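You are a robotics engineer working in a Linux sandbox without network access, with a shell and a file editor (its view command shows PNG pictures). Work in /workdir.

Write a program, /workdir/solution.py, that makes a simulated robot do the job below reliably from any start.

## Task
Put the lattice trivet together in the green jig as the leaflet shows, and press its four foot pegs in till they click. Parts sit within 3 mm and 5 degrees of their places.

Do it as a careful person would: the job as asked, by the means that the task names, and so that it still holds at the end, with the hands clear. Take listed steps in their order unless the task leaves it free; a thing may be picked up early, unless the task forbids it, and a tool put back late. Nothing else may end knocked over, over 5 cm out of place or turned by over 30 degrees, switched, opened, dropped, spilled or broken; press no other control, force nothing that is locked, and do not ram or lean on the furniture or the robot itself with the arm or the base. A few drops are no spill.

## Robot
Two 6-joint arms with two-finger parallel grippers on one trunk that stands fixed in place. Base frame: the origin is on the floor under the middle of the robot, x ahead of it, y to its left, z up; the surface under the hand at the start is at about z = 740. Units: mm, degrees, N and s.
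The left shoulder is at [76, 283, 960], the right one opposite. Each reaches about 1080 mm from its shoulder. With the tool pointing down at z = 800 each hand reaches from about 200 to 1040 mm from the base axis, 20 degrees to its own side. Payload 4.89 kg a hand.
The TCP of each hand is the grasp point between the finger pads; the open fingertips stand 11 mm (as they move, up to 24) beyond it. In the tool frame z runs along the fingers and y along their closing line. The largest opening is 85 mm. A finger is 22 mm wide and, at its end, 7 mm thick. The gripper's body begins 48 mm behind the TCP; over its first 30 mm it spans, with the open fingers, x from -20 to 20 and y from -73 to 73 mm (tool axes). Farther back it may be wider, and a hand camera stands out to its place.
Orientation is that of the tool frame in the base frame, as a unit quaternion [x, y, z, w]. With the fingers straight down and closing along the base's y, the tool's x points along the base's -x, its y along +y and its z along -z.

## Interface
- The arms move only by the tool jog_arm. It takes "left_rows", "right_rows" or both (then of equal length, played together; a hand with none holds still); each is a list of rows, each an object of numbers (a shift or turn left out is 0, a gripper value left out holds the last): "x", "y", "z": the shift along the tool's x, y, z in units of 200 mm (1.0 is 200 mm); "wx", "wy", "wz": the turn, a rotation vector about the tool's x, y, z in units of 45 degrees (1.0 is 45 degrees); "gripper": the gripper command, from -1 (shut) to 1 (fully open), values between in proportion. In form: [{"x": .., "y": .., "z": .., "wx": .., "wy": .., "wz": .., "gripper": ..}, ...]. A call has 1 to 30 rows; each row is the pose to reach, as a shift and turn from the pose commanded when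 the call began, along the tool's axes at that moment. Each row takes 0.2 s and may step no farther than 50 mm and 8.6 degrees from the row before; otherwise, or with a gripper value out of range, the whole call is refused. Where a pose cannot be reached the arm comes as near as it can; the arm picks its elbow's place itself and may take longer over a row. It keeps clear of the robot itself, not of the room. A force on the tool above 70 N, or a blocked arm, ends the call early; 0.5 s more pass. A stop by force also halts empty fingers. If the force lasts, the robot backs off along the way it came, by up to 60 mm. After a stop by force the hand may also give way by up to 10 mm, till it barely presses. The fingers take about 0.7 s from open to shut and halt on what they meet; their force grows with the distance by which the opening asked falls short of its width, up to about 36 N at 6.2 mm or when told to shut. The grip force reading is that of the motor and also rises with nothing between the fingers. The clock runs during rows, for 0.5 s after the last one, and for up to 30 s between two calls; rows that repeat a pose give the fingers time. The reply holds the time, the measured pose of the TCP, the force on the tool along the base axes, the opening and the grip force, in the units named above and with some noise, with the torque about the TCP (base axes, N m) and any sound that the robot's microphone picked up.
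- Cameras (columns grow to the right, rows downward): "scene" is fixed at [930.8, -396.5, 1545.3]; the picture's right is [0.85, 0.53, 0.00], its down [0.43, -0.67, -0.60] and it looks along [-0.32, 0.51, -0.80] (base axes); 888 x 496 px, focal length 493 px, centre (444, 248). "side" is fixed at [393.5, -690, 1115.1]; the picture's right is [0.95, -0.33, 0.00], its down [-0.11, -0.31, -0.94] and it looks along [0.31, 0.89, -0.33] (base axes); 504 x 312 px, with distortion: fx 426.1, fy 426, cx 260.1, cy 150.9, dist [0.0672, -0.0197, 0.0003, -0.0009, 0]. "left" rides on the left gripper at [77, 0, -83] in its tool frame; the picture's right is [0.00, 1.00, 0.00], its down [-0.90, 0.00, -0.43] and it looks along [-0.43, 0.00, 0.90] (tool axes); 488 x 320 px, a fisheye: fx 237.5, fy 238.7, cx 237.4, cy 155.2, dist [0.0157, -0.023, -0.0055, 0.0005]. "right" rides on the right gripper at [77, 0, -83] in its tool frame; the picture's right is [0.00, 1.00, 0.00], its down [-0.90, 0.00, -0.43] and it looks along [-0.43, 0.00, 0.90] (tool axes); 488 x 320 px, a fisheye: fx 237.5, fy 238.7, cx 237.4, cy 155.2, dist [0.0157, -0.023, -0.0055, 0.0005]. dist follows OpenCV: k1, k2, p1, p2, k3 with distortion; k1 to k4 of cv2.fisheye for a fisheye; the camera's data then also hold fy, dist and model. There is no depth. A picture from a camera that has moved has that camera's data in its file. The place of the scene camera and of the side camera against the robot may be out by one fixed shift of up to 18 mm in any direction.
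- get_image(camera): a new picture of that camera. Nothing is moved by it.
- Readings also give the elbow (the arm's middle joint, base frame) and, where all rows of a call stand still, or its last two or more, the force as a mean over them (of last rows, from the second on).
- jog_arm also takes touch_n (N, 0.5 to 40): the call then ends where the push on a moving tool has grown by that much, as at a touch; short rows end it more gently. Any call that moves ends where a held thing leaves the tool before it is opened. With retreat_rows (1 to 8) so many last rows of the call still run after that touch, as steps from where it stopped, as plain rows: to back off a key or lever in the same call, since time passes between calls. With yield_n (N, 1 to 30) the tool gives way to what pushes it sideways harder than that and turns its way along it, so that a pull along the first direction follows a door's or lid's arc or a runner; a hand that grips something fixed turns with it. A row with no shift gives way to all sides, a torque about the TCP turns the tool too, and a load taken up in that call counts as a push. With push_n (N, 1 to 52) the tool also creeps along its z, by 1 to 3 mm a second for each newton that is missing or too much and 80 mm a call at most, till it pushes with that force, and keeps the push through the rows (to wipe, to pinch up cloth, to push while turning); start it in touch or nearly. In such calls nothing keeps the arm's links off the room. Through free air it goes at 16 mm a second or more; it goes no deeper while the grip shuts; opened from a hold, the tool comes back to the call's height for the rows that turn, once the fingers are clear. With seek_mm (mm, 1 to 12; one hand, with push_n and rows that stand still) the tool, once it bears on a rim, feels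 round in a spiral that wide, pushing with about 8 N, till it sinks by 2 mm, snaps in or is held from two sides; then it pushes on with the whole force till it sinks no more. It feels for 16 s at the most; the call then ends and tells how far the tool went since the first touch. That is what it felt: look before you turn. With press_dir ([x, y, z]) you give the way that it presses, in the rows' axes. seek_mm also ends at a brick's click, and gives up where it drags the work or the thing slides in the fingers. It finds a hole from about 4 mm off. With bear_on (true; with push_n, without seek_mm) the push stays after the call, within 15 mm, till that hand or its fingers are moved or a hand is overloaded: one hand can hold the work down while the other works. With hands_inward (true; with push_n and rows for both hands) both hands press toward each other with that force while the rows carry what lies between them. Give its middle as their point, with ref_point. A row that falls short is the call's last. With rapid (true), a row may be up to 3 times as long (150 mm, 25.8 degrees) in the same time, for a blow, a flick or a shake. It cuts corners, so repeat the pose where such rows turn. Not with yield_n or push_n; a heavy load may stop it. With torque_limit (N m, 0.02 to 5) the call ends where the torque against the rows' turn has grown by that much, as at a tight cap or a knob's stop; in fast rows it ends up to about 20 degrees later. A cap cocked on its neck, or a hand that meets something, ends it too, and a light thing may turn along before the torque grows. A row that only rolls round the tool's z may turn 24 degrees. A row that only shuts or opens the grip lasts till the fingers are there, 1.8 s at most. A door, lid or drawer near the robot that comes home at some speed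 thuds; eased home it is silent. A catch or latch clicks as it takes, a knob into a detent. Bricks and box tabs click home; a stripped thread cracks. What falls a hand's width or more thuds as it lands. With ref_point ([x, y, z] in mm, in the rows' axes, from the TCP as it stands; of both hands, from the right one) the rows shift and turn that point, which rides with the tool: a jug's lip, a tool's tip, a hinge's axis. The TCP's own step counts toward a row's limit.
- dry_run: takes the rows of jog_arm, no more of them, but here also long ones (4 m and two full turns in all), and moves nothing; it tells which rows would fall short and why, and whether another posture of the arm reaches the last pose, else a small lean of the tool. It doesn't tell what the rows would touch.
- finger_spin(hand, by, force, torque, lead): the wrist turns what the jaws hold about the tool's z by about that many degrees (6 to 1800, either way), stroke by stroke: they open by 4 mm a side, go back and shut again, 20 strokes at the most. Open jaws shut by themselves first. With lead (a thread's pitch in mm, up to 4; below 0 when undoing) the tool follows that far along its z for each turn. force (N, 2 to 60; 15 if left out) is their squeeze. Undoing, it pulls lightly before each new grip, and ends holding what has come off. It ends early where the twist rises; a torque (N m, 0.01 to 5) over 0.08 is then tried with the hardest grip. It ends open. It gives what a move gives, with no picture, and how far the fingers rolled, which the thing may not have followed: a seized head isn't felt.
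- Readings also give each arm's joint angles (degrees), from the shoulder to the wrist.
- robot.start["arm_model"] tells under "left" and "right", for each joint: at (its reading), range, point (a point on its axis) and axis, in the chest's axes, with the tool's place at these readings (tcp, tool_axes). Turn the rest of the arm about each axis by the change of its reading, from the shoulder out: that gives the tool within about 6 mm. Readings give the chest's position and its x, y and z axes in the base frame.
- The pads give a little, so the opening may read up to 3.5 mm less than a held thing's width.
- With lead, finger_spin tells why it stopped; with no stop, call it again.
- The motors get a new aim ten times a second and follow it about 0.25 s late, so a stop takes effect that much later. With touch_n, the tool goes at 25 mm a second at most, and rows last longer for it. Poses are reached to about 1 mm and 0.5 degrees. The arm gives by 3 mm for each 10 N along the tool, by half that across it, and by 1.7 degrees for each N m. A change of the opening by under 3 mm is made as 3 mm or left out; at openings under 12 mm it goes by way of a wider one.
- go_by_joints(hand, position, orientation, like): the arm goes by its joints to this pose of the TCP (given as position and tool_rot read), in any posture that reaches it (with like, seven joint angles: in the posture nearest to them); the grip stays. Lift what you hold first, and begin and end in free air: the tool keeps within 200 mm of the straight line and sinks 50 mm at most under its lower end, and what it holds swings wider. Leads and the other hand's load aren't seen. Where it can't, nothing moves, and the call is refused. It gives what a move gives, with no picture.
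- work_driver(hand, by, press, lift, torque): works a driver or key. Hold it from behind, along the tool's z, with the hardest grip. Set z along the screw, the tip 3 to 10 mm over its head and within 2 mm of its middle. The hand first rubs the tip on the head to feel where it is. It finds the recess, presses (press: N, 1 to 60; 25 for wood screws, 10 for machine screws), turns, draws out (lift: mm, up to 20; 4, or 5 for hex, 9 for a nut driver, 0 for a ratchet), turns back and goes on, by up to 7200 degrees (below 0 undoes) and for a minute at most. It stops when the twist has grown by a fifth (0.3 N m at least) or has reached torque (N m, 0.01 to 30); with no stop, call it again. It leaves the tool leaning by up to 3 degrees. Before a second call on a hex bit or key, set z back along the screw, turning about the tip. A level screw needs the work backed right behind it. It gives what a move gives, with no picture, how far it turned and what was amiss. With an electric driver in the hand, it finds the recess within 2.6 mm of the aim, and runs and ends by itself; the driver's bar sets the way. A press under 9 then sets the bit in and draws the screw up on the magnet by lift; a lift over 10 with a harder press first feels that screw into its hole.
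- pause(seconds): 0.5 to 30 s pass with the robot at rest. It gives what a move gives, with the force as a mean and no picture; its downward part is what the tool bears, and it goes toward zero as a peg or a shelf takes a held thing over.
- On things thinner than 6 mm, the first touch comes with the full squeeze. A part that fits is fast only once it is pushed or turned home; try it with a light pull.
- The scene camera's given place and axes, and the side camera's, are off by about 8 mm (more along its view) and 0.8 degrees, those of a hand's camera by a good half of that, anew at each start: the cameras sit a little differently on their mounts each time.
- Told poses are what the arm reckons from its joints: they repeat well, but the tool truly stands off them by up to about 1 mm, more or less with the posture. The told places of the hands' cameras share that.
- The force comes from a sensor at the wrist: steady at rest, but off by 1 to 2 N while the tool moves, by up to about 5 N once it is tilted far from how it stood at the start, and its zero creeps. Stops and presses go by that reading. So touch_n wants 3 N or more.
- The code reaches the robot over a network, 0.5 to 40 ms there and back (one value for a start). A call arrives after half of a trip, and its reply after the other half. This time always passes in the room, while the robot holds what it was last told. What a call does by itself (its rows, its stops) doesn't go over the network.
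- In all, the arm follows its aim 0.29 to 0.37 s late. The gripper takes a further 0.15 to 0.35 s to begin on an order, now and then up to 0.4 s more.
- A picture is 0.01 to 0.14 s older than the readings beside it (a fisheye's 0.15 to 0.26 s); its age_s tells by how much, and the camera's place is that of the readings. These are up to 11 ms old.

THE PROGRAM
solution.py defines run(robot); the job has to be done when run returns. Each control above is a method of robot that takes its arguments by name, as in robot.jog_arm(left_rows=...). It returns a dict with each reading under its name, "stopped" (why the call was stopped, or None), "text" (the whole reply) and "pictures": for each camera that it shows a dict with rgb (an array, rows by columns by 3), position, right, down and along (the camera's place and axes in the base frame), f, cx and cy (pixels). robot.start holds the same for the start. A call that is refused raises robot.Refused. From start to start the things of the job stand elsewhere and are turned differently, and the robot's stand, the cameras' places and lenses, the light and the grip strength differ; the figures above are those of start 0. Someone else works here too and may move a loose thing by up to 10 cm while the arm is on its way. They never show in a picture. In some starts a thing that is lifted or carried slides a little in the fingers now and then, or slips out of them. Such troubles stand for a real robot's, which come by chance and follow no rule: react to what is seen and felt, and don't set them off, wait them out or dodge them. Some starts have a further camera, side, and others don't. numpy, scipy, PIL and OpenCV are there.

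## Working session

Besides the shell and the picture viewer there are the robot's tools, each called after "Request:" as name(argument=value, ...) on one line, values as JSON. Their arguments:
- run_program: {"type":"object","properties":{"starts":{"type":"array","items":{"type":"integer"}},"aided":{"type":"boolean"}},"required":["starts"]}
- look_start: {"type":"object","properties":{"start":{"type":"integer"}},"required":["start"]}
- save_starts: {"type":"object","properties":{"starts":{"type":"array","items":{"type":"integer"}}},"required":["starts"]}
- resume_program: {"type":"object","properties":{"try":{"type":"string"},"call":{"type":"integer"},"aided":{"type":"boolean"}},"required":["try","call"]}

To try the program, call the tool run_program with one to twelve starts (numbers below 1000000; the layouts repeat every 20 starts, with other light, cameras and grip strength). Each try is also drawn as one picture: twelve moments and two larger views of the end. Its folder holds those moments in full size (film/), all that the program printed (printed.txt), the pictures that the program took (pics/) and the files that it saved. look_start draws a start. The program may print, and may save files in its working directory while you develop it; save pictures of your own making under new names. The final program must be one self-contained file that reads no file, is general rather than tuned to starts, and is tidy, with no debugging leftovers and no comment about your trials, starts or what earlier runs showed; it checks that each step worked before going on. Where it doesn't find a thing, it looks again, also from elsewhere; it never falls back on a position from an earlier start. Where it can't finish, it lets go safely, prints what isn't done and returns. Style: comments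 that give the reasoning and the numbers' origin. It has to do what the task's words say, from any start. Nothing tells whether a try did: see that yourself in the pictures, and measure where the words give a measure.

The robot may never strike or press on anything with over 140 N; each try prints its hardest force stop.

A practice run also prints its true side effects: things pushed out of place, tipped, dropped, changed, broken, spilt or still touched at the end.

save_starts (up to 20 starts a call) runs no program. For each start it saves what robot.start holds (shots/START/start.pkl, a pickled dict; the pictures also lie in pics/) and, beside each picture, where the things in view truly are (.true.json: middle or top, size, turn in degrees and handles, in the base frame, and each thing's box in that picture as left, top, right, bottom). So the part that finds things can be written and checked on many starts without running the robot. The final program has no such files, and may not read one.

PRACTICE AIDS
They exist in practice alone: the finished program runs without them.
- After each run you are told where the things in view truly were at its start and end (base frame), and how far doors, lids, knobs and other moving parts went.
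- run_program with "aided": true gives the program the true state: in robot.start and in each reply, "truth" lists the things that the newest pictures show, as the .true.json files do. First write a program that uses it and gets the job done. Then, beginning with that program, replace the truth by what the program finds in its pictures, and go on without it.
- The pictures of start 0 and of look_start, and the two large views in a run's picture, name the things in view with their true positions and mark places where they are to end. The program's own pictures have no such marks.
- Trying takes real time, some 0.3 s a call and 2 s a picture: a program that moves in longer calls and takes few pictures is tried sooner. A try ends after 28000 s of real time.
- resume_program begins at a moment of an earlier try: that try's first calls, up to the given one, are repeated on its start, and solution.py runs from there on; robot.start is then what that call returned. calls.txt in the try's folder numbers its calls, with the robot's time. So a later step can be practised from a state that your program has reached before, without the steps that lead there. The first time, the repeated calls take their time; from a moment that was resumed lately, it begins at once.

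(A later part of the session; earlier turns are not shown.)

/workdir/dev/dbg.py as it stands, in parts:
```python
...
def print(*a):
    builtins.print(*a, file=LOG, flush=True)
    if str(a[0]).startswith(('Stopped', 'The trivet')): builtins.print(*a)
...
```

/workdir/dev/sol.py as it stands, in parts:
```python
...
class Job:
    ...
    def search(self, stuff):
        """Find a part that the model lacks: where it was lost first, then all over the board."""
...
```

```bash
cd /workdir && cat > dev/margins.py <<'E'
import glob,re,sys,collections,numpy as np
D=collections.defaultdict(list)
for f in sorted(sum([glob.glob('/workdir/runs/%s_start*/log.txt'%r) for r in sys.argv[1:]],[])):
    n=f.split('/')[3].replace('_start','-'); kind=None; v=0; prev=''
    for l in open(f):
        m=re.search(r'\[view (\d+)\]',l)
        if m: v=m.group(1); continue
        w=n+':'+str(v)
        if l.startswith('=='): kind=[k for k in('walnut','maple','peg') if k in l][0]
        if m:=re.match(r'\s+locate \d+ (\S+)',l): D['locate'].append((float(m.group(1)),w))
        if m:=re.match(r'\s+jig .*\] (\S+)',l): D['jig'].append((float(m.group(1)),w))
        if m:=re.match(r'\s+identify (\w+) (\S+) (-?\d+)/(\d+) .* (\S+)$',l):
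            D['id sup '+m.group(1)].append((float(m.group(2)),w)); D['id ag '+m.group(1)].append((int(m.group(3))/max(int(m.group(4)),1),w))
            if m.group(5) not in('False','None'): D['holes '+m.group(1)].append((abs(float(m.group(5))-.06),w))
        if m:=re.match(r'\s+pick (-?\d+)/(\d+) .*\] (\d\.\d\d) @',l): D['pick ag '+kind].append((int(m.group(1))/max(int(m.group(2)),1),w)); D['pick sup '+kind].append((float(m.group(3)),w))
        if m:=re.match(r'\s+load .*\] (\d\.\d\d) @',l): D['load '+kind].append((float(m.group(1)),w))
        if 'trying again' in l or 'seated?' in l or re.match(r'\s+touch ([1-9]|\d 2)',l) or 'peg after' in l: print(w,l.strip()[:110])
for k in sorted(D): print(k,'med %.2f'%np.median([a for a,_ in D[k]]),[('%.2f'%a,w[4:]) for a,w in sorted(D[k])[:4]])
E
python3 dev/margins.py 028
```

```text
028-1010:31 touch 0 2.5 8.1 -0.8 [ 0.5 -0.2]
028-1010:32 the plain maple slat is not where it was; trying again
028-1010:52 touch 0 2.5 11.2 7.2 [-0.5  0.2]
028-1024:37 touch 0 2.5 5.8 -0.5 [-0.2  0.2]
028-1044:35 the drilled maple slat slipped out of the fingers; trying again
028-1044:43 touch 0 2.5 2.0 1.8 [0.4 0.3]
028-1044:43 touch 0 2.5 2.0 1.8 [0.6 0.3]
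028-1044:44 touch 1 0 1.6 1.6 [0.1 0.5]
028-1044:44 touch 1 2.5 1.6 1.5 [-0.1  0.2]
028-1044:44 touch 1 2.5 1.6 1.5 [-0.1  0.1]
028-1055:32 the plain maple slat is not where it was; trying again
028-1092:32 the plain maple slat is not where it was; trying again
028-1092:57 touch 0 2.5 15.4 6.1 [0.2 0.7]
028-1117:49 touch 0 2.5 14.5 6.6 [0.1 0.9]
028-1117:52 touch 0 2.5 14.6 3.8 [0.2 0.9]
028-1124:31 touch 0 2.5 2.7 2.6 [0.2 0.7]
028-1124:31 touch 0 2.5 2.7 2.5 [0.3 0.7]
028-1124:32 touch 1 0 2.9 2.6 [0.2 0. ]
028-1124:32 touch 1 2.5 2.9 2.6 [0.6 0.6]
028-1124:32 touch 1 2.5 2.9 2.5 [0.4 0.7]
028-1137:20 the drilled walnut slat is not where it was; trying again
028-1157:26 the plain walnut slat slipped out of the fingers; trying again
028-1157:40 touch 0 2.5 9.8 -0.0 [-0.1 -0.5]
028-1157:58 touch 0 2.5 15.2 4.0 [ 0.  -0.1]
holes maple med 0.07 [('0.05', '1024:16'), ('0.05', '1157:16'), ('0.06', '1092:42'), ('0.06', '1157:16')]
holes walnut med 0.30 [('0.02', '156:8'), ('0.04', '1116:8'), ('0.04', '1010:16'), ('0.04', '1024:8')]
id ag maple med 0.54 [('0.26', '1092:42'), ('0.43', '1116:16'), ('0.43', '1010:40'), ('0.43', '1044:16')]
id ag peg med 0.36 [('0.15', '1157:8'), ('0.15', '1157:8'), ('0.21', '1157:16'), ('0.21', '1116:16')]
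id ag walnut med 0.59 [('0.20', '156:8'), ('0.21', '156:8'), ('0.29', '156:8'), ('0.46', '1147:8')]
id sup maple med 0.79 [('0.50', '1024:16'), ('0.61', '1044:40'), ('0.62', '1055:40'), ('0.62', '1092:16')]
id sup peg med 0.87 [('0.42', '1116:16'), ('0.59', '1116:16'), ('0.67', '156:22'), ('0.72', '156:16')]
id sup walnut med 0.94 [('0.71', '1117:8'), ('0.71', '156:8'), ('0.72', '1055:8'), ('0.73', '1137:8')]
jig med 0.89 [('0.70', '1055:28'), ('0.71', '1044:30'), ('0.71', '1044:31'), ('0.72', '1117:27')]
load maple med 0.99 [('0.87', '1147:39'), ('0.89', '1147:40'), ('0.92', '1044:42'), ('0.92', '1116:36')]
load peg med 0.90 [('0.48', '1147:43'), ('0.49', '1044:49'), ('0.49', '1044:50'), ('0.49', '1124:44')]
load walnut med 0.70 [('0.45', '1055:21'), ('0.47', '1024:19'), ('0.48', '1024:18'), ('0.50', '1044:22')]
locate med 0.98 [('0.88', '1147:3'), ('0.90', '1024:10'), ('0.90', '1147:11'), ('0.90', '156:3')]
pick ag maple med 0.53 [('-0.72', '1092:32'), ('-0.60', '1055:32'), ('-0.48', '1010:32'), ('0.31', '1010:41')]
pick ag peg med 0.39 [('0.19', '1116:44'), ('0.20', '1116:41'), ('0.27', '1116:50'), ('0.28', '1024:41')]
pick ag walnut med 0.30 [('-0.49', '1137:20'), ('-0.06', '156:26'), ('0.05', '156:23'), ('0.19', '156:29')]
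pick sup maple med 1.00 [('0.02', '1092:32'), ('0.03', '1055:32'), ('0.13', '1010:32'), ('0.95', '1092:46')]
pick sup peg med 0.85 [('0.45', '1116:44'), ('0.51', '1116:41'), ('0.62', '1116:50'), ('0.67', '1055:51')]
pick sup walnut med 0.73 [('0.03', '1137:20'), ('0.41', '156:26'), ('0.56', '1124:20'), ('0.60', '1124:26')]
```

```bash
cd /workdir; ls; ls src dev; wc -l src/*; cat dev/build.sh; grep -n "0.15" src/*.py | head -30
```

```text
__pycache__
dev
pics
runs
shots
solution.py
src
start0
dev:
arm.py
bench.py
build.sh
cam0.py
chain.py
d_job_old.py
dbg.py
ebench.py
ed.py
episodes.py
exp1.py
exp2.py
exp3.py
explore_lib.py
fbench.py
fshow.py
gain.py
gl.py
ibench.py
lbench.py
log.sh
margins.py
mont.py
off.py
picks.py
sab.py
sbench.py
show.py
sol.py
stock.py
survey.py
survey2.py
t1.py
t10.py
t11.py
t12.py
t13.py
t14.py
t15.py
t16.py
t17.py
t18.py
t19.py
t2.py
t20.py
t21.py
t22.py
t23.py
t24.py
t25.py
t26.py
t27.py
t28.py
t29.py
t3.py
t30.py
t31.py
t32.py
t33.py
t34.py
t35.py
t36.py
t4.py
t5.py
t6.py
t7.py
t8.py
t9.py
tbench.py
vis.py
x1.py

src:
a_model.py
b_vision.py
c_arm.py
d_plan.py
e_job.py
  280 src/a_model.py
  372 src/b_vision.py
  211 src/c_arm.py
  256 src/d_plan.py
  702 src/e_job.py
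 1821 total
#!/bin/bash
# build.sh            -> final solution.py
# build.sh FILE...    -> with #DBG lines and the given harness files appended
cd /workdir
if [ $# -eq 0 ]; then cat src/[a-z]_*.py | grep -v '#DBG$' > solution.py; else cat src/[a-z]_*.py "$@" > solution.py; fi
cat src/[a-z]_*.py > dev/sol.py
python3 -m py_compile solution.py && wc -l solution.py
src/b_vision.py:172:    model = slopes(drawn, half) * light[v, u, None, None].clip(0.15, 2)
src/b_vision.py:178:    likeness = overlap / size / np.sqrt(energy + (0.15 * size) ** 2)
src/b_vision.py:248:                       (light + 0.55) / 0.15),
src/e_job.py:294:        if support < 0.25 or shown < (0.15 if stuff == 'peg' else 0.05) * drawn:
src/e_job.py:400:            if shown <= (0.15 if support < 0.4 else -0.1) * drawn:
```

```bash
cd /workdir; cat src/e_job.py
```

```text
# ------------------------------------------------------------------- the job

class GiveUp(Exception):
    """The job can't be finished."""


CATCH = 6           # a peg stops up to so far above its seat, on its catch or on the lower slat
DRILLED = 0.06      # hole contrast: a plain slat shows none, a drilled one 0.12 and more
SEATED = 2.2        # touch is true to 1.2 mm, and the lowest rim is 4 mm above a seat
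SPARE_TRIES = 24    # two for each step


class Job:
    def __init__(self, robot):
        self.robot = robot
        self.arms = left, right = Arm(robot, 'left'), Arm(robot, 'right')
        left.partner, right.partner = right, left
        self.arm = None                 # the one at work; the other is parked
        self.jig = None
        self.parts, self.racks = [], []
        self.in_work = None             # the part whose step is under way
        self.lost = []                  # parts taken out of the model, to be found anew
        self.only_pressed = False       # that step had left the part lying and only pressed it

    def run(self):
        self.find_jig()
        for arm in sorted(self.arms, key=lambda arm: arm is not self.arm):
            self.calibrate(arm)
            self.take_stock()
        inspected = False
        for _ in range(len(STEPS) + SPARE_TRIES):
            try:
                if self.in_work:
                    self.start_over()
                for stuff in ENTRY:
                    while self.missing(stuff):
                        self.search(stuff)
                if self.to_do():
                    self.install(*self.to_do()[0])
                elif inspected:
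                    return
                else:
                    inspected = True
                    self.inspect()
            except Trouble as trouble:
                print(f'{trouble}; trying again')
        raise GiveUp('too many tries failed')

    # ---- the model

    def scene(self):
        if self.jig is None:
            return []
        board = Part('board', self.jig.pose.levelled(self.jig.pose.p[2]))
        return [self.jig, board] + self.racks + self.parts

    def seated(self, stuff=None):
        return [part for part in self.parts if part.place and stuff in (None, part.stuff)]

    def loose(self, stuff):
        return [part for part in self.parts if not part.place and part.stuff == stuff]

    def missing(self, stuff):
        return 4 - sum(part.stuff == stuff for part in self.parts)

    def forget(self, part):
        self.parts.remove(part)
        self.lost.append(part)

    def to_do(self):
        filled = [part.place for part in self.seated()]
        return [step for step in STEPS if step[2] not in filled]

    def board(self):
        return self.arm.level - JIG_HEIGHT

    def planner(self, part):
        return Planner(self.jig, self.scene(), part)

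    def move_jig(self, pose):
        self.jig.pose = pose
        for part in self.seated():
            part.pose = pose @ part.place

    def look(self):
        """A picture from the working hand, its colours balanced on the bare board."""
        arm, view = self.arm, self.arm.look()
        if self.jig:
            side = np.arange(120, BOARD_Y[1], 10)
            board = grid(range(-100, 190, 10), np.r_[-side, side], [-JIG_HEIGHT])
            uv = view.project(self.jig.pose(board))[None]
            free = usable(view, draw(view, [])[2]).astype(np.float32)
            colours = sample(view.rgb, uv)[sample(free, uv, outside=0) > 0.9]
            if len(colours) > 150:
                arm.gain = COLOURS['board'][0] / np.maximum(np.median(colours, axis=0), 10)
        view.rgb = view.rgb * arm.gain.astype(np.float32)
        return view

    # ---- moving the empty hand

    def travel(self, goal, gap):
        """Go to a pose over the top of everything on the board."""
        arm = self.arm
        safe = (self.jig.pose.p[2] if self.jig else TABLE + 50) + 80
        over = [pose.raised(max(safe - pose.p[2], 0)) for pose in (arm.aim, goal)]
        if arm.aim.p[2] < safe - 1 and abs(gap - arm.gap) > 3:
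            arm.go(over[0], settle=0)       # the fingers change only in free air
        arm.go(*over, goal, gap=gap, settle=2)

    def use(self, arm):
        if arm is not self.arm:
            arm.partner.park()
            self.arm = arm

    def nearest_first(self, *points):
        """The arms, by their distance from these points. A change of arms counts as 60 mm."""
        def distance(arm):
            far = np.linalg.norm(np.array(points)[:, :2] - arm.pivots[0, :2], axis=1).max()
            return far + 60 * (arm is not self.arm)
        return sorted(self.arms, key=distance)

    def view_of(self, point, height, yaw=0, lean=0):
        """The working hand's view of a point, leaning more if it is far. None if out of reach."""
        floor = self.jig and Floor(self.jig, self.scene())
        for more in (0, 15, 30):
            R = attitude(yaw * (1 - more / 45), lean + more)
            eye, along = self.arm.camera.p, self.arm.camera.R[:, 2]
            goal = Pose(point - R @ (eye + along * (height - eye[2]) / along[2]), R)
            clear = not floor or floor.allows(goal) and floor.clearance(goal(hand_points(85))) > 20
            if clear and self.arm.reaches(goal):
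                self.travel(goal, gap=85)
                return self.look()
        return None

    def views_of(self, point, height, sides=(-110, 0, 110)):
        """Views of a point from different sides, for its height to show."""
        self.use(self.nearest_first(point)[0])
        views = [self.view_of(point, height, yaw, 10) for yaw in sides]
        return [view for view in views if view]

    def sweep(self, points, first):
        """Views from high over these points, those near `first` first."""
        for point in sorted(points, key=lambda point: np.linalg.norm(point - first)):
            self.use(self.nearest_first(point)[0])
            view = self.view_of(point, 210)
            if view:
                yield point, view

    # ---- finding the jig

    def find_jig(self):
        level = TABLE + BOARD_HEIGHT + JIG_HEIGHT
        middle = np.array([650, 0, level])                  # of the arms' reach
        first = [(middle, [View(picture) for picture in self.robot.start['pictures'].values()])]
        table = grid((450, 620, 790), (-450, -225, 0, 225, 450), [level])
        later = ((point, [view]) for point, view in self.sweep(table, middle))
        for point, views in itertools.chain(first, later):
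            for _, pose in spots(views, [], 'jig', [level], point[:2], (450, 650))[:2]:
                self.use(self.nearest_first(pose.p)[0])
                view = self.view_of(pose.p, 150)
                closer = view and spots([view], [], 'jig', [level], pose.p[:2], (220, 220))
                pose = closer and self.locate(view, closer[0][1])
                if pose:
                    self.jig = Part('jig', pose.levelled(pose.p[2]))
                    return
        raise GiveUp('the green jig was not found')

    @staticmethod
    def locate(view, guess):
        """The empty jig's pose by one view, or None. A raw camera may be 20 mm off the guess."""
        results = []
        for shift in sorted(grid((0, -12, 12), (0, -12, 12), [0]), key=np.linalg.norm):
            jig = Part('jig', Pose(guess.p + shift, guess.R))
            results.append((fit([view], [], jig, (20, 20, 20, 3, 3, 5), (12, 6, 4, 2)), jig.pose))
            if results[-1][0] > 0.8:
                break
        support, pose = max(results, key=lambda result: result[0])
        print('      locate', len(results), '%.2f' % support)  #DBG
        return pose if support > 0.5 else None

    def calibrate(self, arm):
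        """Find how the camera sits on the hand, from five views of the empty jig.

        Its told pose is off by some 5 mm and 0.5 degrees. Turned and leaned views
        agree on the jig's place only with that error taken out.
        """
        self.use(arm)
        jig, sights = self.jig, []
        for height, yaw, lean in ((110, 0, 0), (70, 80, 0), (70, -80, 0), (70, 0, 22), (80, 0, -15),
                                  (100, 50, 15), (100, -50, 15), (120, 110, 0), (120, -110, 0)):
            view = len(sights) < 5 and self.view_of(jig.pose.p, height, yaw, lean)
            seen = view and self.locate(view, jig.pose)
            if seen:
                sights.append((view.pose, view.pose.inv() @ seen))
        if len(sights) < 4:
            raise GiveUp(f'the {arm.side} camera does not show the jig clearly')
        corners = grid(both(70), both(70), [0])

        def misses(x):
            true = Pose(x[6:9], turn(z=x[9]))(corners)
            apart = [(told.nudged(x[:6]) @ seen)(corners) - true for told, seen in sights]
            return np.r_[np.ravel(apart), x[:3] / 30, x[3:6] / 5]       # the error is small

        guess = np.r_[np.zeros(6), jig.pose.p, jig.pose.yaw()]
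        x = least_squares(misses, guess, loss='soft_l1', f_scale=0.3).x
        arm.camera, arm.level = arm.camera.nudged(x[:6]), x[8]
        jig.pose = Pose(x[6:9], turn(z=x[9]))
        print('calib', arm.side, x, len(sights), 'rms %.2f' % np.sqrt(np.mean(misses(x) ** 2)))  #DBG

    def check_jig(self, views):
        """Fit the jig with what is seated in it. It has some play, and the board is loose."""
        level = self.jig.pose.levelled(self.arm.level)

        def fits(guess, sigma, reaches):
            self.move_jig(guess)
            support = fit(views, self.scene(), self.jig, sigma, reaches, riders=self.seated())
            print('      jig', (level.inv() @ self.jig.pose).vector(), '%.2f' % support)  #DBG
            return support > 0.45

        if fits(level, (3, 3, 1, 0.3, 0.3, 1), (4, 2)):
            return
        found = spots(views, [], 'jig', [level.p[2]], level.p[:2], (250, 250))[:1]
        if not any(fits(guess, (20, 20, 1, 0.3, 0.3, 5), (16, 8, 4, 2))
                   for guess in [level] + [pose for _, pose in found]):
            self.move_jig(level)
            raise Trouble('the jig does not show where it was')
        moved = self.jig.pose.levelled(level.p[2]) @ level.inv()
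        if np.linalg.norm(self.jig.pose.p - level.p) > 4:       # beyond its play: the board moved
            for part in self.racks + self.parts:
                if not part.place:
                    part.pose = moved @ part.pose

    def check_seated(self, views):
        """What doesn't show in its seat counts as loose, and its step is done anew."""
        for part in self.seated():
            shown, drawn = agreement(views, self.scene(), part)
            drawn > 100 and shown < 0.1 * drawn and print('      seated?', part.name, part.place.p[:2], '%.0f of %.0f' % (shown, drawn))  #DBG
            if drawn > 100 and shown < -0.1 * drawn:
                part.place = None
                raise Trouble(f'a {part.name} does not show in its place')

    def check_loose(self, views):
        """A falling part may have pushed other slats: follow those, and forget any that is gone."""
        for slat in self.loose('walnut') + self.loose('maple'):
            before, (shown, drawn) = slat.pose, agreement(views, self.scene(), slat)
            if drawn < 1000:                # under a third of it is in view
                continue
            support = fit(views, self.scene(), slat, (6, 6, 0, 0, 0, 4), (10, 4, 2), axes=np.eye(3))
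            better = agreement(views, self.scene(), slat)[0] > max(shown, 0) + 0.08 * drawn
            # One view is true to 3 mm.
            moved = np.abs(slat.pose(slat.outline()) - before(slat.outline())).max() > 3
            (better and moved or shown < 0) and print('      loose', slat.name, '%.2f %.0f of %.0f' % (support, shown, drawn), better, slat.pose.p - before.p)  #DBG
            if not (support > 0.5 and better and moved):
                slat.pose = before
                if shown < -0.1 * drawn:
                    self.forget(slat)

    def inspect(self):
        views = self.views_of(self.jig.pose.p, 130)
        self.check_jig(views)
        self.check_seated(views)

    # ---- finding the parts

    def identify(self, views, stuff, top, jumbled):
        """Model the part whose top is seen about there. A jumbled one may lie any way."""
        part, floor = Part(stuff, top), Floor(self.jig, self.scene())
        if stuff == 'peg':
            guesses, sigma = [top.raised(-HEAD_HEIGHT / 2)], (5, 5, 5, 15, 15, 0)
            if jumbled:
                guesses += [top.raised(-3).turned(x=180)] + [
                    top.raised(-3).turned(z=heading).turned(x=tilt)
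                    for tilt in (90, 50, 120) for heading in range(0, 360, 30)]
        else:
            rolls, sigma = range(-180, 180, 45 if jumbled else 90), (8, 6, 2, 1, 0.5, 4)
            guesses = [top.raised(-HEIGHT / 2).turned(x=roll) for roll in rolls]
            if jumbled:
                guesses += [floor.bear(part, pose) for pose in guesses]
                sigma = 8, 6, 6, 15, 5, 4

        def choose(poses, reaches):
            # A slat seldom turns right over, so that needs the better fit.
            weights = [1 - abs(roll_of(pose)) / 1500 * (stuff != 'peg') for pose in poses]
            return fit_best(views, self.scene(), part, list(zip(weights, poses)), sigma, reaches)

        support = choose(guesses, (10, 5, 2) if jumbled else (6, 3, 2))
        if jumbled and stuff != 'peg':      # its long edges may fit, but a notch or a face off
            others = grid((0, -PITCH / 2, PITCH / 2), [0], [0], (0, 90, 180, -90), [0], [0])
            support = choose([part.pose.nudged(other) for other in others], (6, 3, 2))
        shown, drawn = agreement(views, self.scene(), part)
        print('    identify', stuff, '%.2f' % support, '%.0f/%.0f' % (shown, drawn), self.say(part, views), 'roll %.0f' % roll_of(part.pose), stuff != 'peg' and hole_contrast(views, self.scene(), part))  #DBG
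        if support < 0.25 or shown < (0.15 if stuff == 'peg' else 0.05) * drawn:
            return
        lost = [other for other in self.lost if other.stuff == stuff]
        if lost:                            # it is most likely the nearest of those
            same = min(lost, key=lambda other: np.linalg.norm(other.pose.p - part.pose.p))
            self.lost.remove(same)
            part.holes_seen = np.clip(same.holes_seen, -4, 4)
            part.found_twice = np.linalg.norm(same.pose.p - part.pose.p) < 3
        self.parts.append(part)
        self.square_up(part, floor)
        self.judge_holes(views, part, 0.3 if jumbled else 1)

    def judge_holes(self, views, part, weight):
        """Add what the views show of a slat's holes. The likeliest two of a wood are drilled."""
        if part.stuff == 'peg':
            return
        contrast = hole_contrast(views, self.scene(), part)
        if contrast is not None and tilt_of(part.pose) < 45:
            part.holes_seen += weight * np.clip(contrast / DRILLED - 1, -1, 1)
< truncated lines 313-403 >
...s')
            if np.linalg.norm(part.pose.p - before.p) < 6:
                break
        askew, drilled = tilt_of(part.pose) > 2, part.drilled
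        self.judge_holes(views, part, 0.3 if askew else 2)
        if part.drilled != drilled:
            raise Trouble(f'seen from close by, that one is a {part.name}')
        arm.take(part, part.pose @ grasp)
        if askew:                           # the jaws may have turned it another way than reckoned
            arm.go(arm.aim.raised(25), step=8, settle=2)
            self.check_load(self.look(), in_doubt=True)

    def carry(self, goal):
        """Lift the load straight up, then take it along a low route at 75 mm/s."""
        arm = self.arm
        path = self.planner(arm.load).route(arm, goal)
        if path is None:
            raise Trouble(f'there is no way to carry the {arm.load.name}')
        rows = path[:1]
        for pose, following in zip(path, path[1:]):
            step = (rows[-1].inv() @ following).vector()
            if np.linalg.norm(step[:3]) > 15 or np.linalg.norm(step[3:]) > 6:
                rows.append(pose)
        print('    route', [np.round(self.jig.pose.inv()(p(arm.held.p))) for p in path[::15]])  #DBG
        arm.go(*rows, path[-1], goal, step=15, settle=2)

    def check_load(self, view, in_doubt):
        """Measure how the part sits in the fingers.

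        The grasp tells its depth and swing better than one picture does. So they are
        fitted only in doubt, and changed only where that explains the picture clearly better.
        """
        arm, part = self.arm, self.arm.load
        scene, peg = self.scene(), part.stuff == 'peg'
        grasped, reaches = arm.pose @ arm.held, (4, 2) if peg else (8, 4, 2)
        axes = arm.pose.R @ arm.plumb       # y across the jaws, z upright when the part was taken
        best = 0.25, grasped                # with less support than that, the picture says nothing

        def consider(shifts, sigma, margin):
            nonlocal best
            guesses = [(1 - 0.004 * np.abs(v).sum(),
                        Pose(grasped.p + axes @ v[:3], turn(*axes @ v[3:]) @ grasped.R))
                       for v in shifts]
            support = fit_best([view], scene, part, guesses, sigma, reaches, axes=axes)
            print('      load', len(shifts), (part.pose.p - grasped.p) @ axes, turn_of(part.pose.R @ grasped.R.T) @ axes, '%.2f' % support, self.say(part, [view]), 'gap', arm.gap)  #DBG
            if support > best[0] + margin:
                best = support, part.pose

        consider(np.zeros((1, 6)), (3, 1, 0, 0.3, 0, 0.5), 0)
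        # A peg is dark in the hand's shadow, so little of its outline may show though all is well.
        if in_doubt or best[0] < 0.4 and not peg:
            consider(np.zeros((1, 6)), (3, 1, 2, 0.5, 5, 0.5), 0.06)
            if best[0] < 0.4:
                rolls = [0] if peg else (0, -25, 25)
                consider(grid((0, -6, 6), [0], (0, -5), rolls, (0, -8, 8, -20, 20), [0]),
                         (4, 1, 3, 10 * (not peg), 6, 1), 0.1)
        part.pose = best[1]
        if part.pose is grasped and not peg:
            raise Trouble(f'the {part.name} does not sit in the fingers as it should')
        arm.held = arm.pose.inv() @ part.pose

    def mates(self, part, place):
        """The seated slats that this part has to fit."""
        if part.stuff == 'peg':
            return [mate for mate in self.seated('maple') if mate.place.p[1] == place.p[1]]
        return self.seated('walnut') if part.stuff == 'maple' else []

    def sight(self, place, in_doubt=False):
        """The tool pose that seats the held part, by a picture of both it and its place."""
        arm, part, view = self.arm, self.arm.load, self.look()
        self.check_jig([view])
        self.check_load(view, in_doubt)
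        self.check_seated([view])
        # What is seated has 0.5 mm of play, so aim midway between where the mates really are.
        shifts = []
        for mate in self.mates(part, place):
            fit([view], self.scene(), mate, (0.5, 0.5, 0.1, 0.1, 0.1, 0.2), (3, 2))
            shifts.append((self.jig.pose.inv() @ mate.pose @ mate.place.inv())(place.p) - place.p)
        if shifts:
            place = Pose(place.p + (np.max(shifts, 0) + np.min(shifts, 0)) * (0.5, 0.5, 0), place.R)
        tool = self.planner(part).way_in(arm, arm.held, place, allowed=GUIDED[part.stuff])
        if tool is None:
            raise Trouble(f'the {part.name} has slid too far in the fingers')
        return tool

    def seat(self, place):
        """Lower the held part into its place. If it stops on a rim, feel round and look again."""
        arm, part = self.arm, self.arm.load
        entry = ENTRY[part.stuff]
        home = CATCH * (part.stuff == 'peg') + 1.5
        tool = self.sight(place)
        # The same picture would err the same way, so later tries step 1 mm to each side.
        for attempt, offset in enumerate(((0, 0), (0, 0), (1, 0), (-1, 0), (0, 1), (0, -1))):
            arm.go(tool.raised(entry + 6), step=5, settle=2)
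            tool = self.sight(place, in_doubt=attempt > 0)
            tool = Pose(tool.p + (*offset, 0), tool.R)
            arm.go(tool.raised(entry + 4), step=3)
            arm.feel(tool.raised(-3), 6)
            t1 = arm.pose.p[2] - tool.p[2]  #DBG
            for force, wiggle in ((6, 0), (5, 2.5), (5, 2.5)):
                arm.bear(force, wiggle)
                left = arm.pose.p[2] - tool.p[2]
                print('    touch', attempt, wiggle, '%.1f %.1f' % (t1, left), (arm.pose.p - tool.p)[:2], arm.heard)  #DBG
                if left < home:
                    return
            # It is in, too, if the hand has landed first. And a part may have slid 3 mm down the
            # fingers: if it stops that high once more, the press will tell.
            landing = -self.planner(part).hand_clearance(tool, arm.gap)
            if left < landing + 1.5 or attempt and left < home + 2.5:
                return
            if left > entry + 1:            # it bears on the rim, which tells how low it hangs
                arm.held = arm.pose.inv() @ (arm.pose @ arm.held).raised(entry - left)
                tool = tool.raised(left - entry)
            arm.go(arm.aim.raised(tool.p[2] + entry + 6 - arm.aim.p[2]), step=5, settle=0)
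        for mate in self.mates(part, place):    # the fault may be theirs: check them anew
            mate.place = None
        raise Trouble(f'the {part.name} does not go in')

    def hand_over(self):
        """Pass the held slat to the other hand, where that turns it nearer to upright."""
        giver, taker, part = self.arm, self.arm.partner, self.arm.load
        poses = self.planner(part).handover(giver, giver.held)
        if poses is None:
            return
        self.carry(poses[0])
        part.pose = giver.pose @ giver.held
        print('    hand over', giver.side, angles_of(poses[0].R), np.round(poses[0].p), np.round(poses[1].p))  #DBG
        try:
            taker.go(poses[1].backed(60), gap=HEIGHT + AIR)
            taker.take(part, poses[1])
            giver.load, self.arm = None, taker
        finally:
            self.arm.partner.release(HEIGHT + AIR, back=60)
            self.arm.partner.park()

    def put_down(self):
        """Lay the held part on the board, to take it anew."""
        arm, part = self.arm, self.arm.load
        part.pose = arm.pose @ arm.held
        tool = self.planner(part).rest(arm, arm.held)
        if tool is None:
            tool = arm.aim                  # lower it where it is
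        else:
            self.carry(tool.raised(CLEARANCE))
        print('    put down', angles_of(tool.R), np.round(self.jig.pose.inv()(tool(arm.held.p))))  #DBG
        arm.feel(tool.raised(-60), 4, step=2.5)
        arm.release(width_of(part, arm.held) + AIR)

    def fingertips_at(self, point, heading):
        """The tool pose that sets the shut fingertips on a point, lengthwise along `heading`."""
        arm = self.arm
        # Of the two ways round, take the one nearer to both the present yaw and none.
        handy = angles_of(arm.aim.R)[0] / 2
        yaw = min((heading - 180, heading, heading + 180), key=lambda yaw: abs(yaw - handy))
        for lean in (0, 10, 20):
            R = attitude(yaw, lean)
            tips = hand_points(0) @ R.T
            tool = Pose(point - tips[tips[:, 2] < tips[:, 2].min() + 1].mean(0), R)
            if arm.reaches(tool):
                break
        return tool

    def drag(self, part):
        """Draw a part that is hemmed in toward free space, with the shut fingertips on its top."""
        shift = self.planner(part).way_out()
        print('    drag', shift)  #DBG
        if shift is None:
            return
        self.use(self.nearest_first(part.pose.p)[0])
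        tool = self.fingertips_at(part.pose.p, np.degrees(np.arctan2(shift[1], shift[0])))
        self.travel(tool.raised(35), gap=0)
        self.arm.feel(tool, 4, step=4)
        self.arm.go(Pose(self.arm.aim.p + shift, tool.R), step=4,
                    push_n=4, press_dir=(-tool.R[2]).tolist())
        part.pose = Pose(part.pose.p + shift, part.pose.R)

    def press(self, point, heading, force, wiggle=0):
        """Press on a point with the shut fingertips. Gives how far above it they stop."""
        arm, tool = self.arm, self.fingertips_at(point, heading)
        high = max(arm.aim.p[2], tool.p[2] + 20)
        over = [pose.raised(high - pose.p[2]) for pose in (arm.aim, tool)]
        arm.go(*over, tool.raised(ENTRY['peg']), gap=0, step=25)
        touched = arm.feel(tool.raised(-4), 6, step=4)
        if touched and arm.pose.p[2] - tool.p[2] < 13:      # what stands higher isn't started
            arm.bear(force, wiggle)
        left = arm.pose.p[2] - tool.p[2] + 0.7              # the shut fingertips give that much
        print('    press %.1f' % left, arm.gap, arm.reply[arm.side + '_contact_force'], arm.reply['stopped'])  #DBG
        arm.go(tool.raised(20), step=10, settle=0)
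        return left

    def press_slat(self, place):
        """Press a slat down on both sides of its middle. Gives how far it stands proud."""
        pose = self.jig.pose @ place
        points = pose([(x, 0, HEIGHT / 2) for x in both(PITCH)])
        for force, wiggle in ((8, 0), (8, 2.5), (20, 0)):
            proud = max((self.press(point, pose.yaw(), force, wiggle) for point in points), key=abs)
            if not SEATED < proud < 12:
                break
        return proud

    def press_peg(self, peg, place):
        """Press a peg till it clicks, which takes 15 to 20 N. Gives how far it stands proud."""
        arm, top = self.arm, (self.jig.pose @ place)((0, 0, HEAD_HEIGHT / 2))
        for force, wiggle in ((28, 0), (20, 2), (40, 0)):
            proud = self.press(top, 0, force, wiggle)
            if arm.clicked or not -SEATED < proud < 13:
                break
        if arm.clicked or abs(proud) > SEATED:
            return proud
        # No click was heard, yet it feels home: a picture has to say so too.
        arm.go(arm.aim, gap=RELEASED + 20, settle=2)
        views = [self.look()]
        self.check_jig(views)
        pose = self.jig.pose @ place
        guesses = [(1, pose.raised(dz)) for dz in (0, 4, 8)]
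        support = fit_best(views, self.scene(), peg, guesses, (0.5, 0.5, 2, 1, 1, 0), (4, 2))
        print('    peg after', peg.pose.p - pose.p, '%.2f' % support, self.say(peg, views))  #DBG
        return max(proud, peg.pose.p[2] - pose.p[2])

    def is_started(self, part, place):
        """Whether a part lies so well on its place that a press may bring it home."""
        off = (self.jig.pose @ place).inv() @ part.pose
        if part.stuff == 'peg':
            in_line = np.hypot(*off((0, 0, -STEM_LENGTH))[:2]) < STEM
            return in_line and tilt_of(off) < 15 and off.p[2] < 14
        in_line = np.hypot(*off.p[:2]) < 2.5 and abs(wrap(off.yaw(), 180)) < 1.5
        return in_line and tilt_of(off) < 8 and off.p[2] < 4

    def bring(self, part, place):
        """Take a loose part and put it into its place."""
        self.pick(part, place)
        tool = self.planner(part).way_in(self.arm, self.arm.held, place)
        if tool is None:
            raise Trouble(f'the {part.name} has to be laid down and taken anew')
        self.carry(tool.raised(ENTRY[part.stuff] + CLEARANCE))
        self.seat(place)
        self.arm.release()

    def install(self, stuff, drilled, place):
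        """One step of the leaflet, with the nearest such part, or one that lies on others."""
        goal = self.jig.pose(place.p)
        parts = [part for part in self.loose(stuff) if part.drilled == drilled]
        part = min(parts, key=lambda part: np.linalg.norm(part.pose.p - goal) - 30 * part.pose.p[2])
        self.in_work = part
        print('==', part.name, place.p[:2], 'time', self.arm.reply['time'])  #DBG
        for arm in self.arms:
            arm.clicked = False
        self.only_pressed = not self.only_pressed and self.is_started(part, place)
        if self.only_pressed:
            self.use(self.nearest_first(goal)[0])
        else:
            self.bring(part, place)
        proud = self.press_peg(part, place) if stuff == 'peg' else self.press_slat(place)
        if abs(proud) > SEATED:
            raise Trouble(f'the {part.name} is {proud:.0f} mm off its seat')
        part.place, part.pose = place, self.jig.pose @ place
        part.holes_seen = np.inf if drilled else -np.inf
        self.in_work, self.only_pressed = None, False

    def start_over(self):
        """After a failed step: empty the hand, forget where the part lies, and look round."""
        self.free_hand()
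        part, self.in_work = self.in_work, None
        self.forget(part)
        self.check_jig(self.views_of(self.jig.pose.p, 130, sides=[0]))
        self.check_loose(self.views_of(part.pose.p, 130, sides=[0]))

    def free_hand(self):
        for step in (self.hand_over, self.put_down):
            try:
                if self.arm.load:
                    step()
            except Trouble as trouble:
                print(trouble)
        arm = self.arm
        if arm.load or STEM < arm.gap < RELEASED - 3:
            arm.release()
        arm.go(arm.aim.backed(30), step=10, settle=0)

    def withdraw(self):
        """Lay down whatever is held, and take both hands clear."""
        for step in [self.free_hand] * bool(self.arm) + [arm.park for arm in self.arms]:
            try:
                step()
            except Trouble as trouble:
                print(trouble)


def run(robot):
    job = Job(robot)
    try:
        job.run()
    except (GiveUp, Trouble) as reason:
        print(f'Stopped: {reason}')
    finally:
        job.withdraw()
    for stuff, drilled, place in job.to_do():
        print(f'Not done: the {name_of(stuff, drilled)} at {place.p[:2].tolist()} in the jig')
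    if not job.to_do():
        print('The trivet is together and its four pegs are home.')
```

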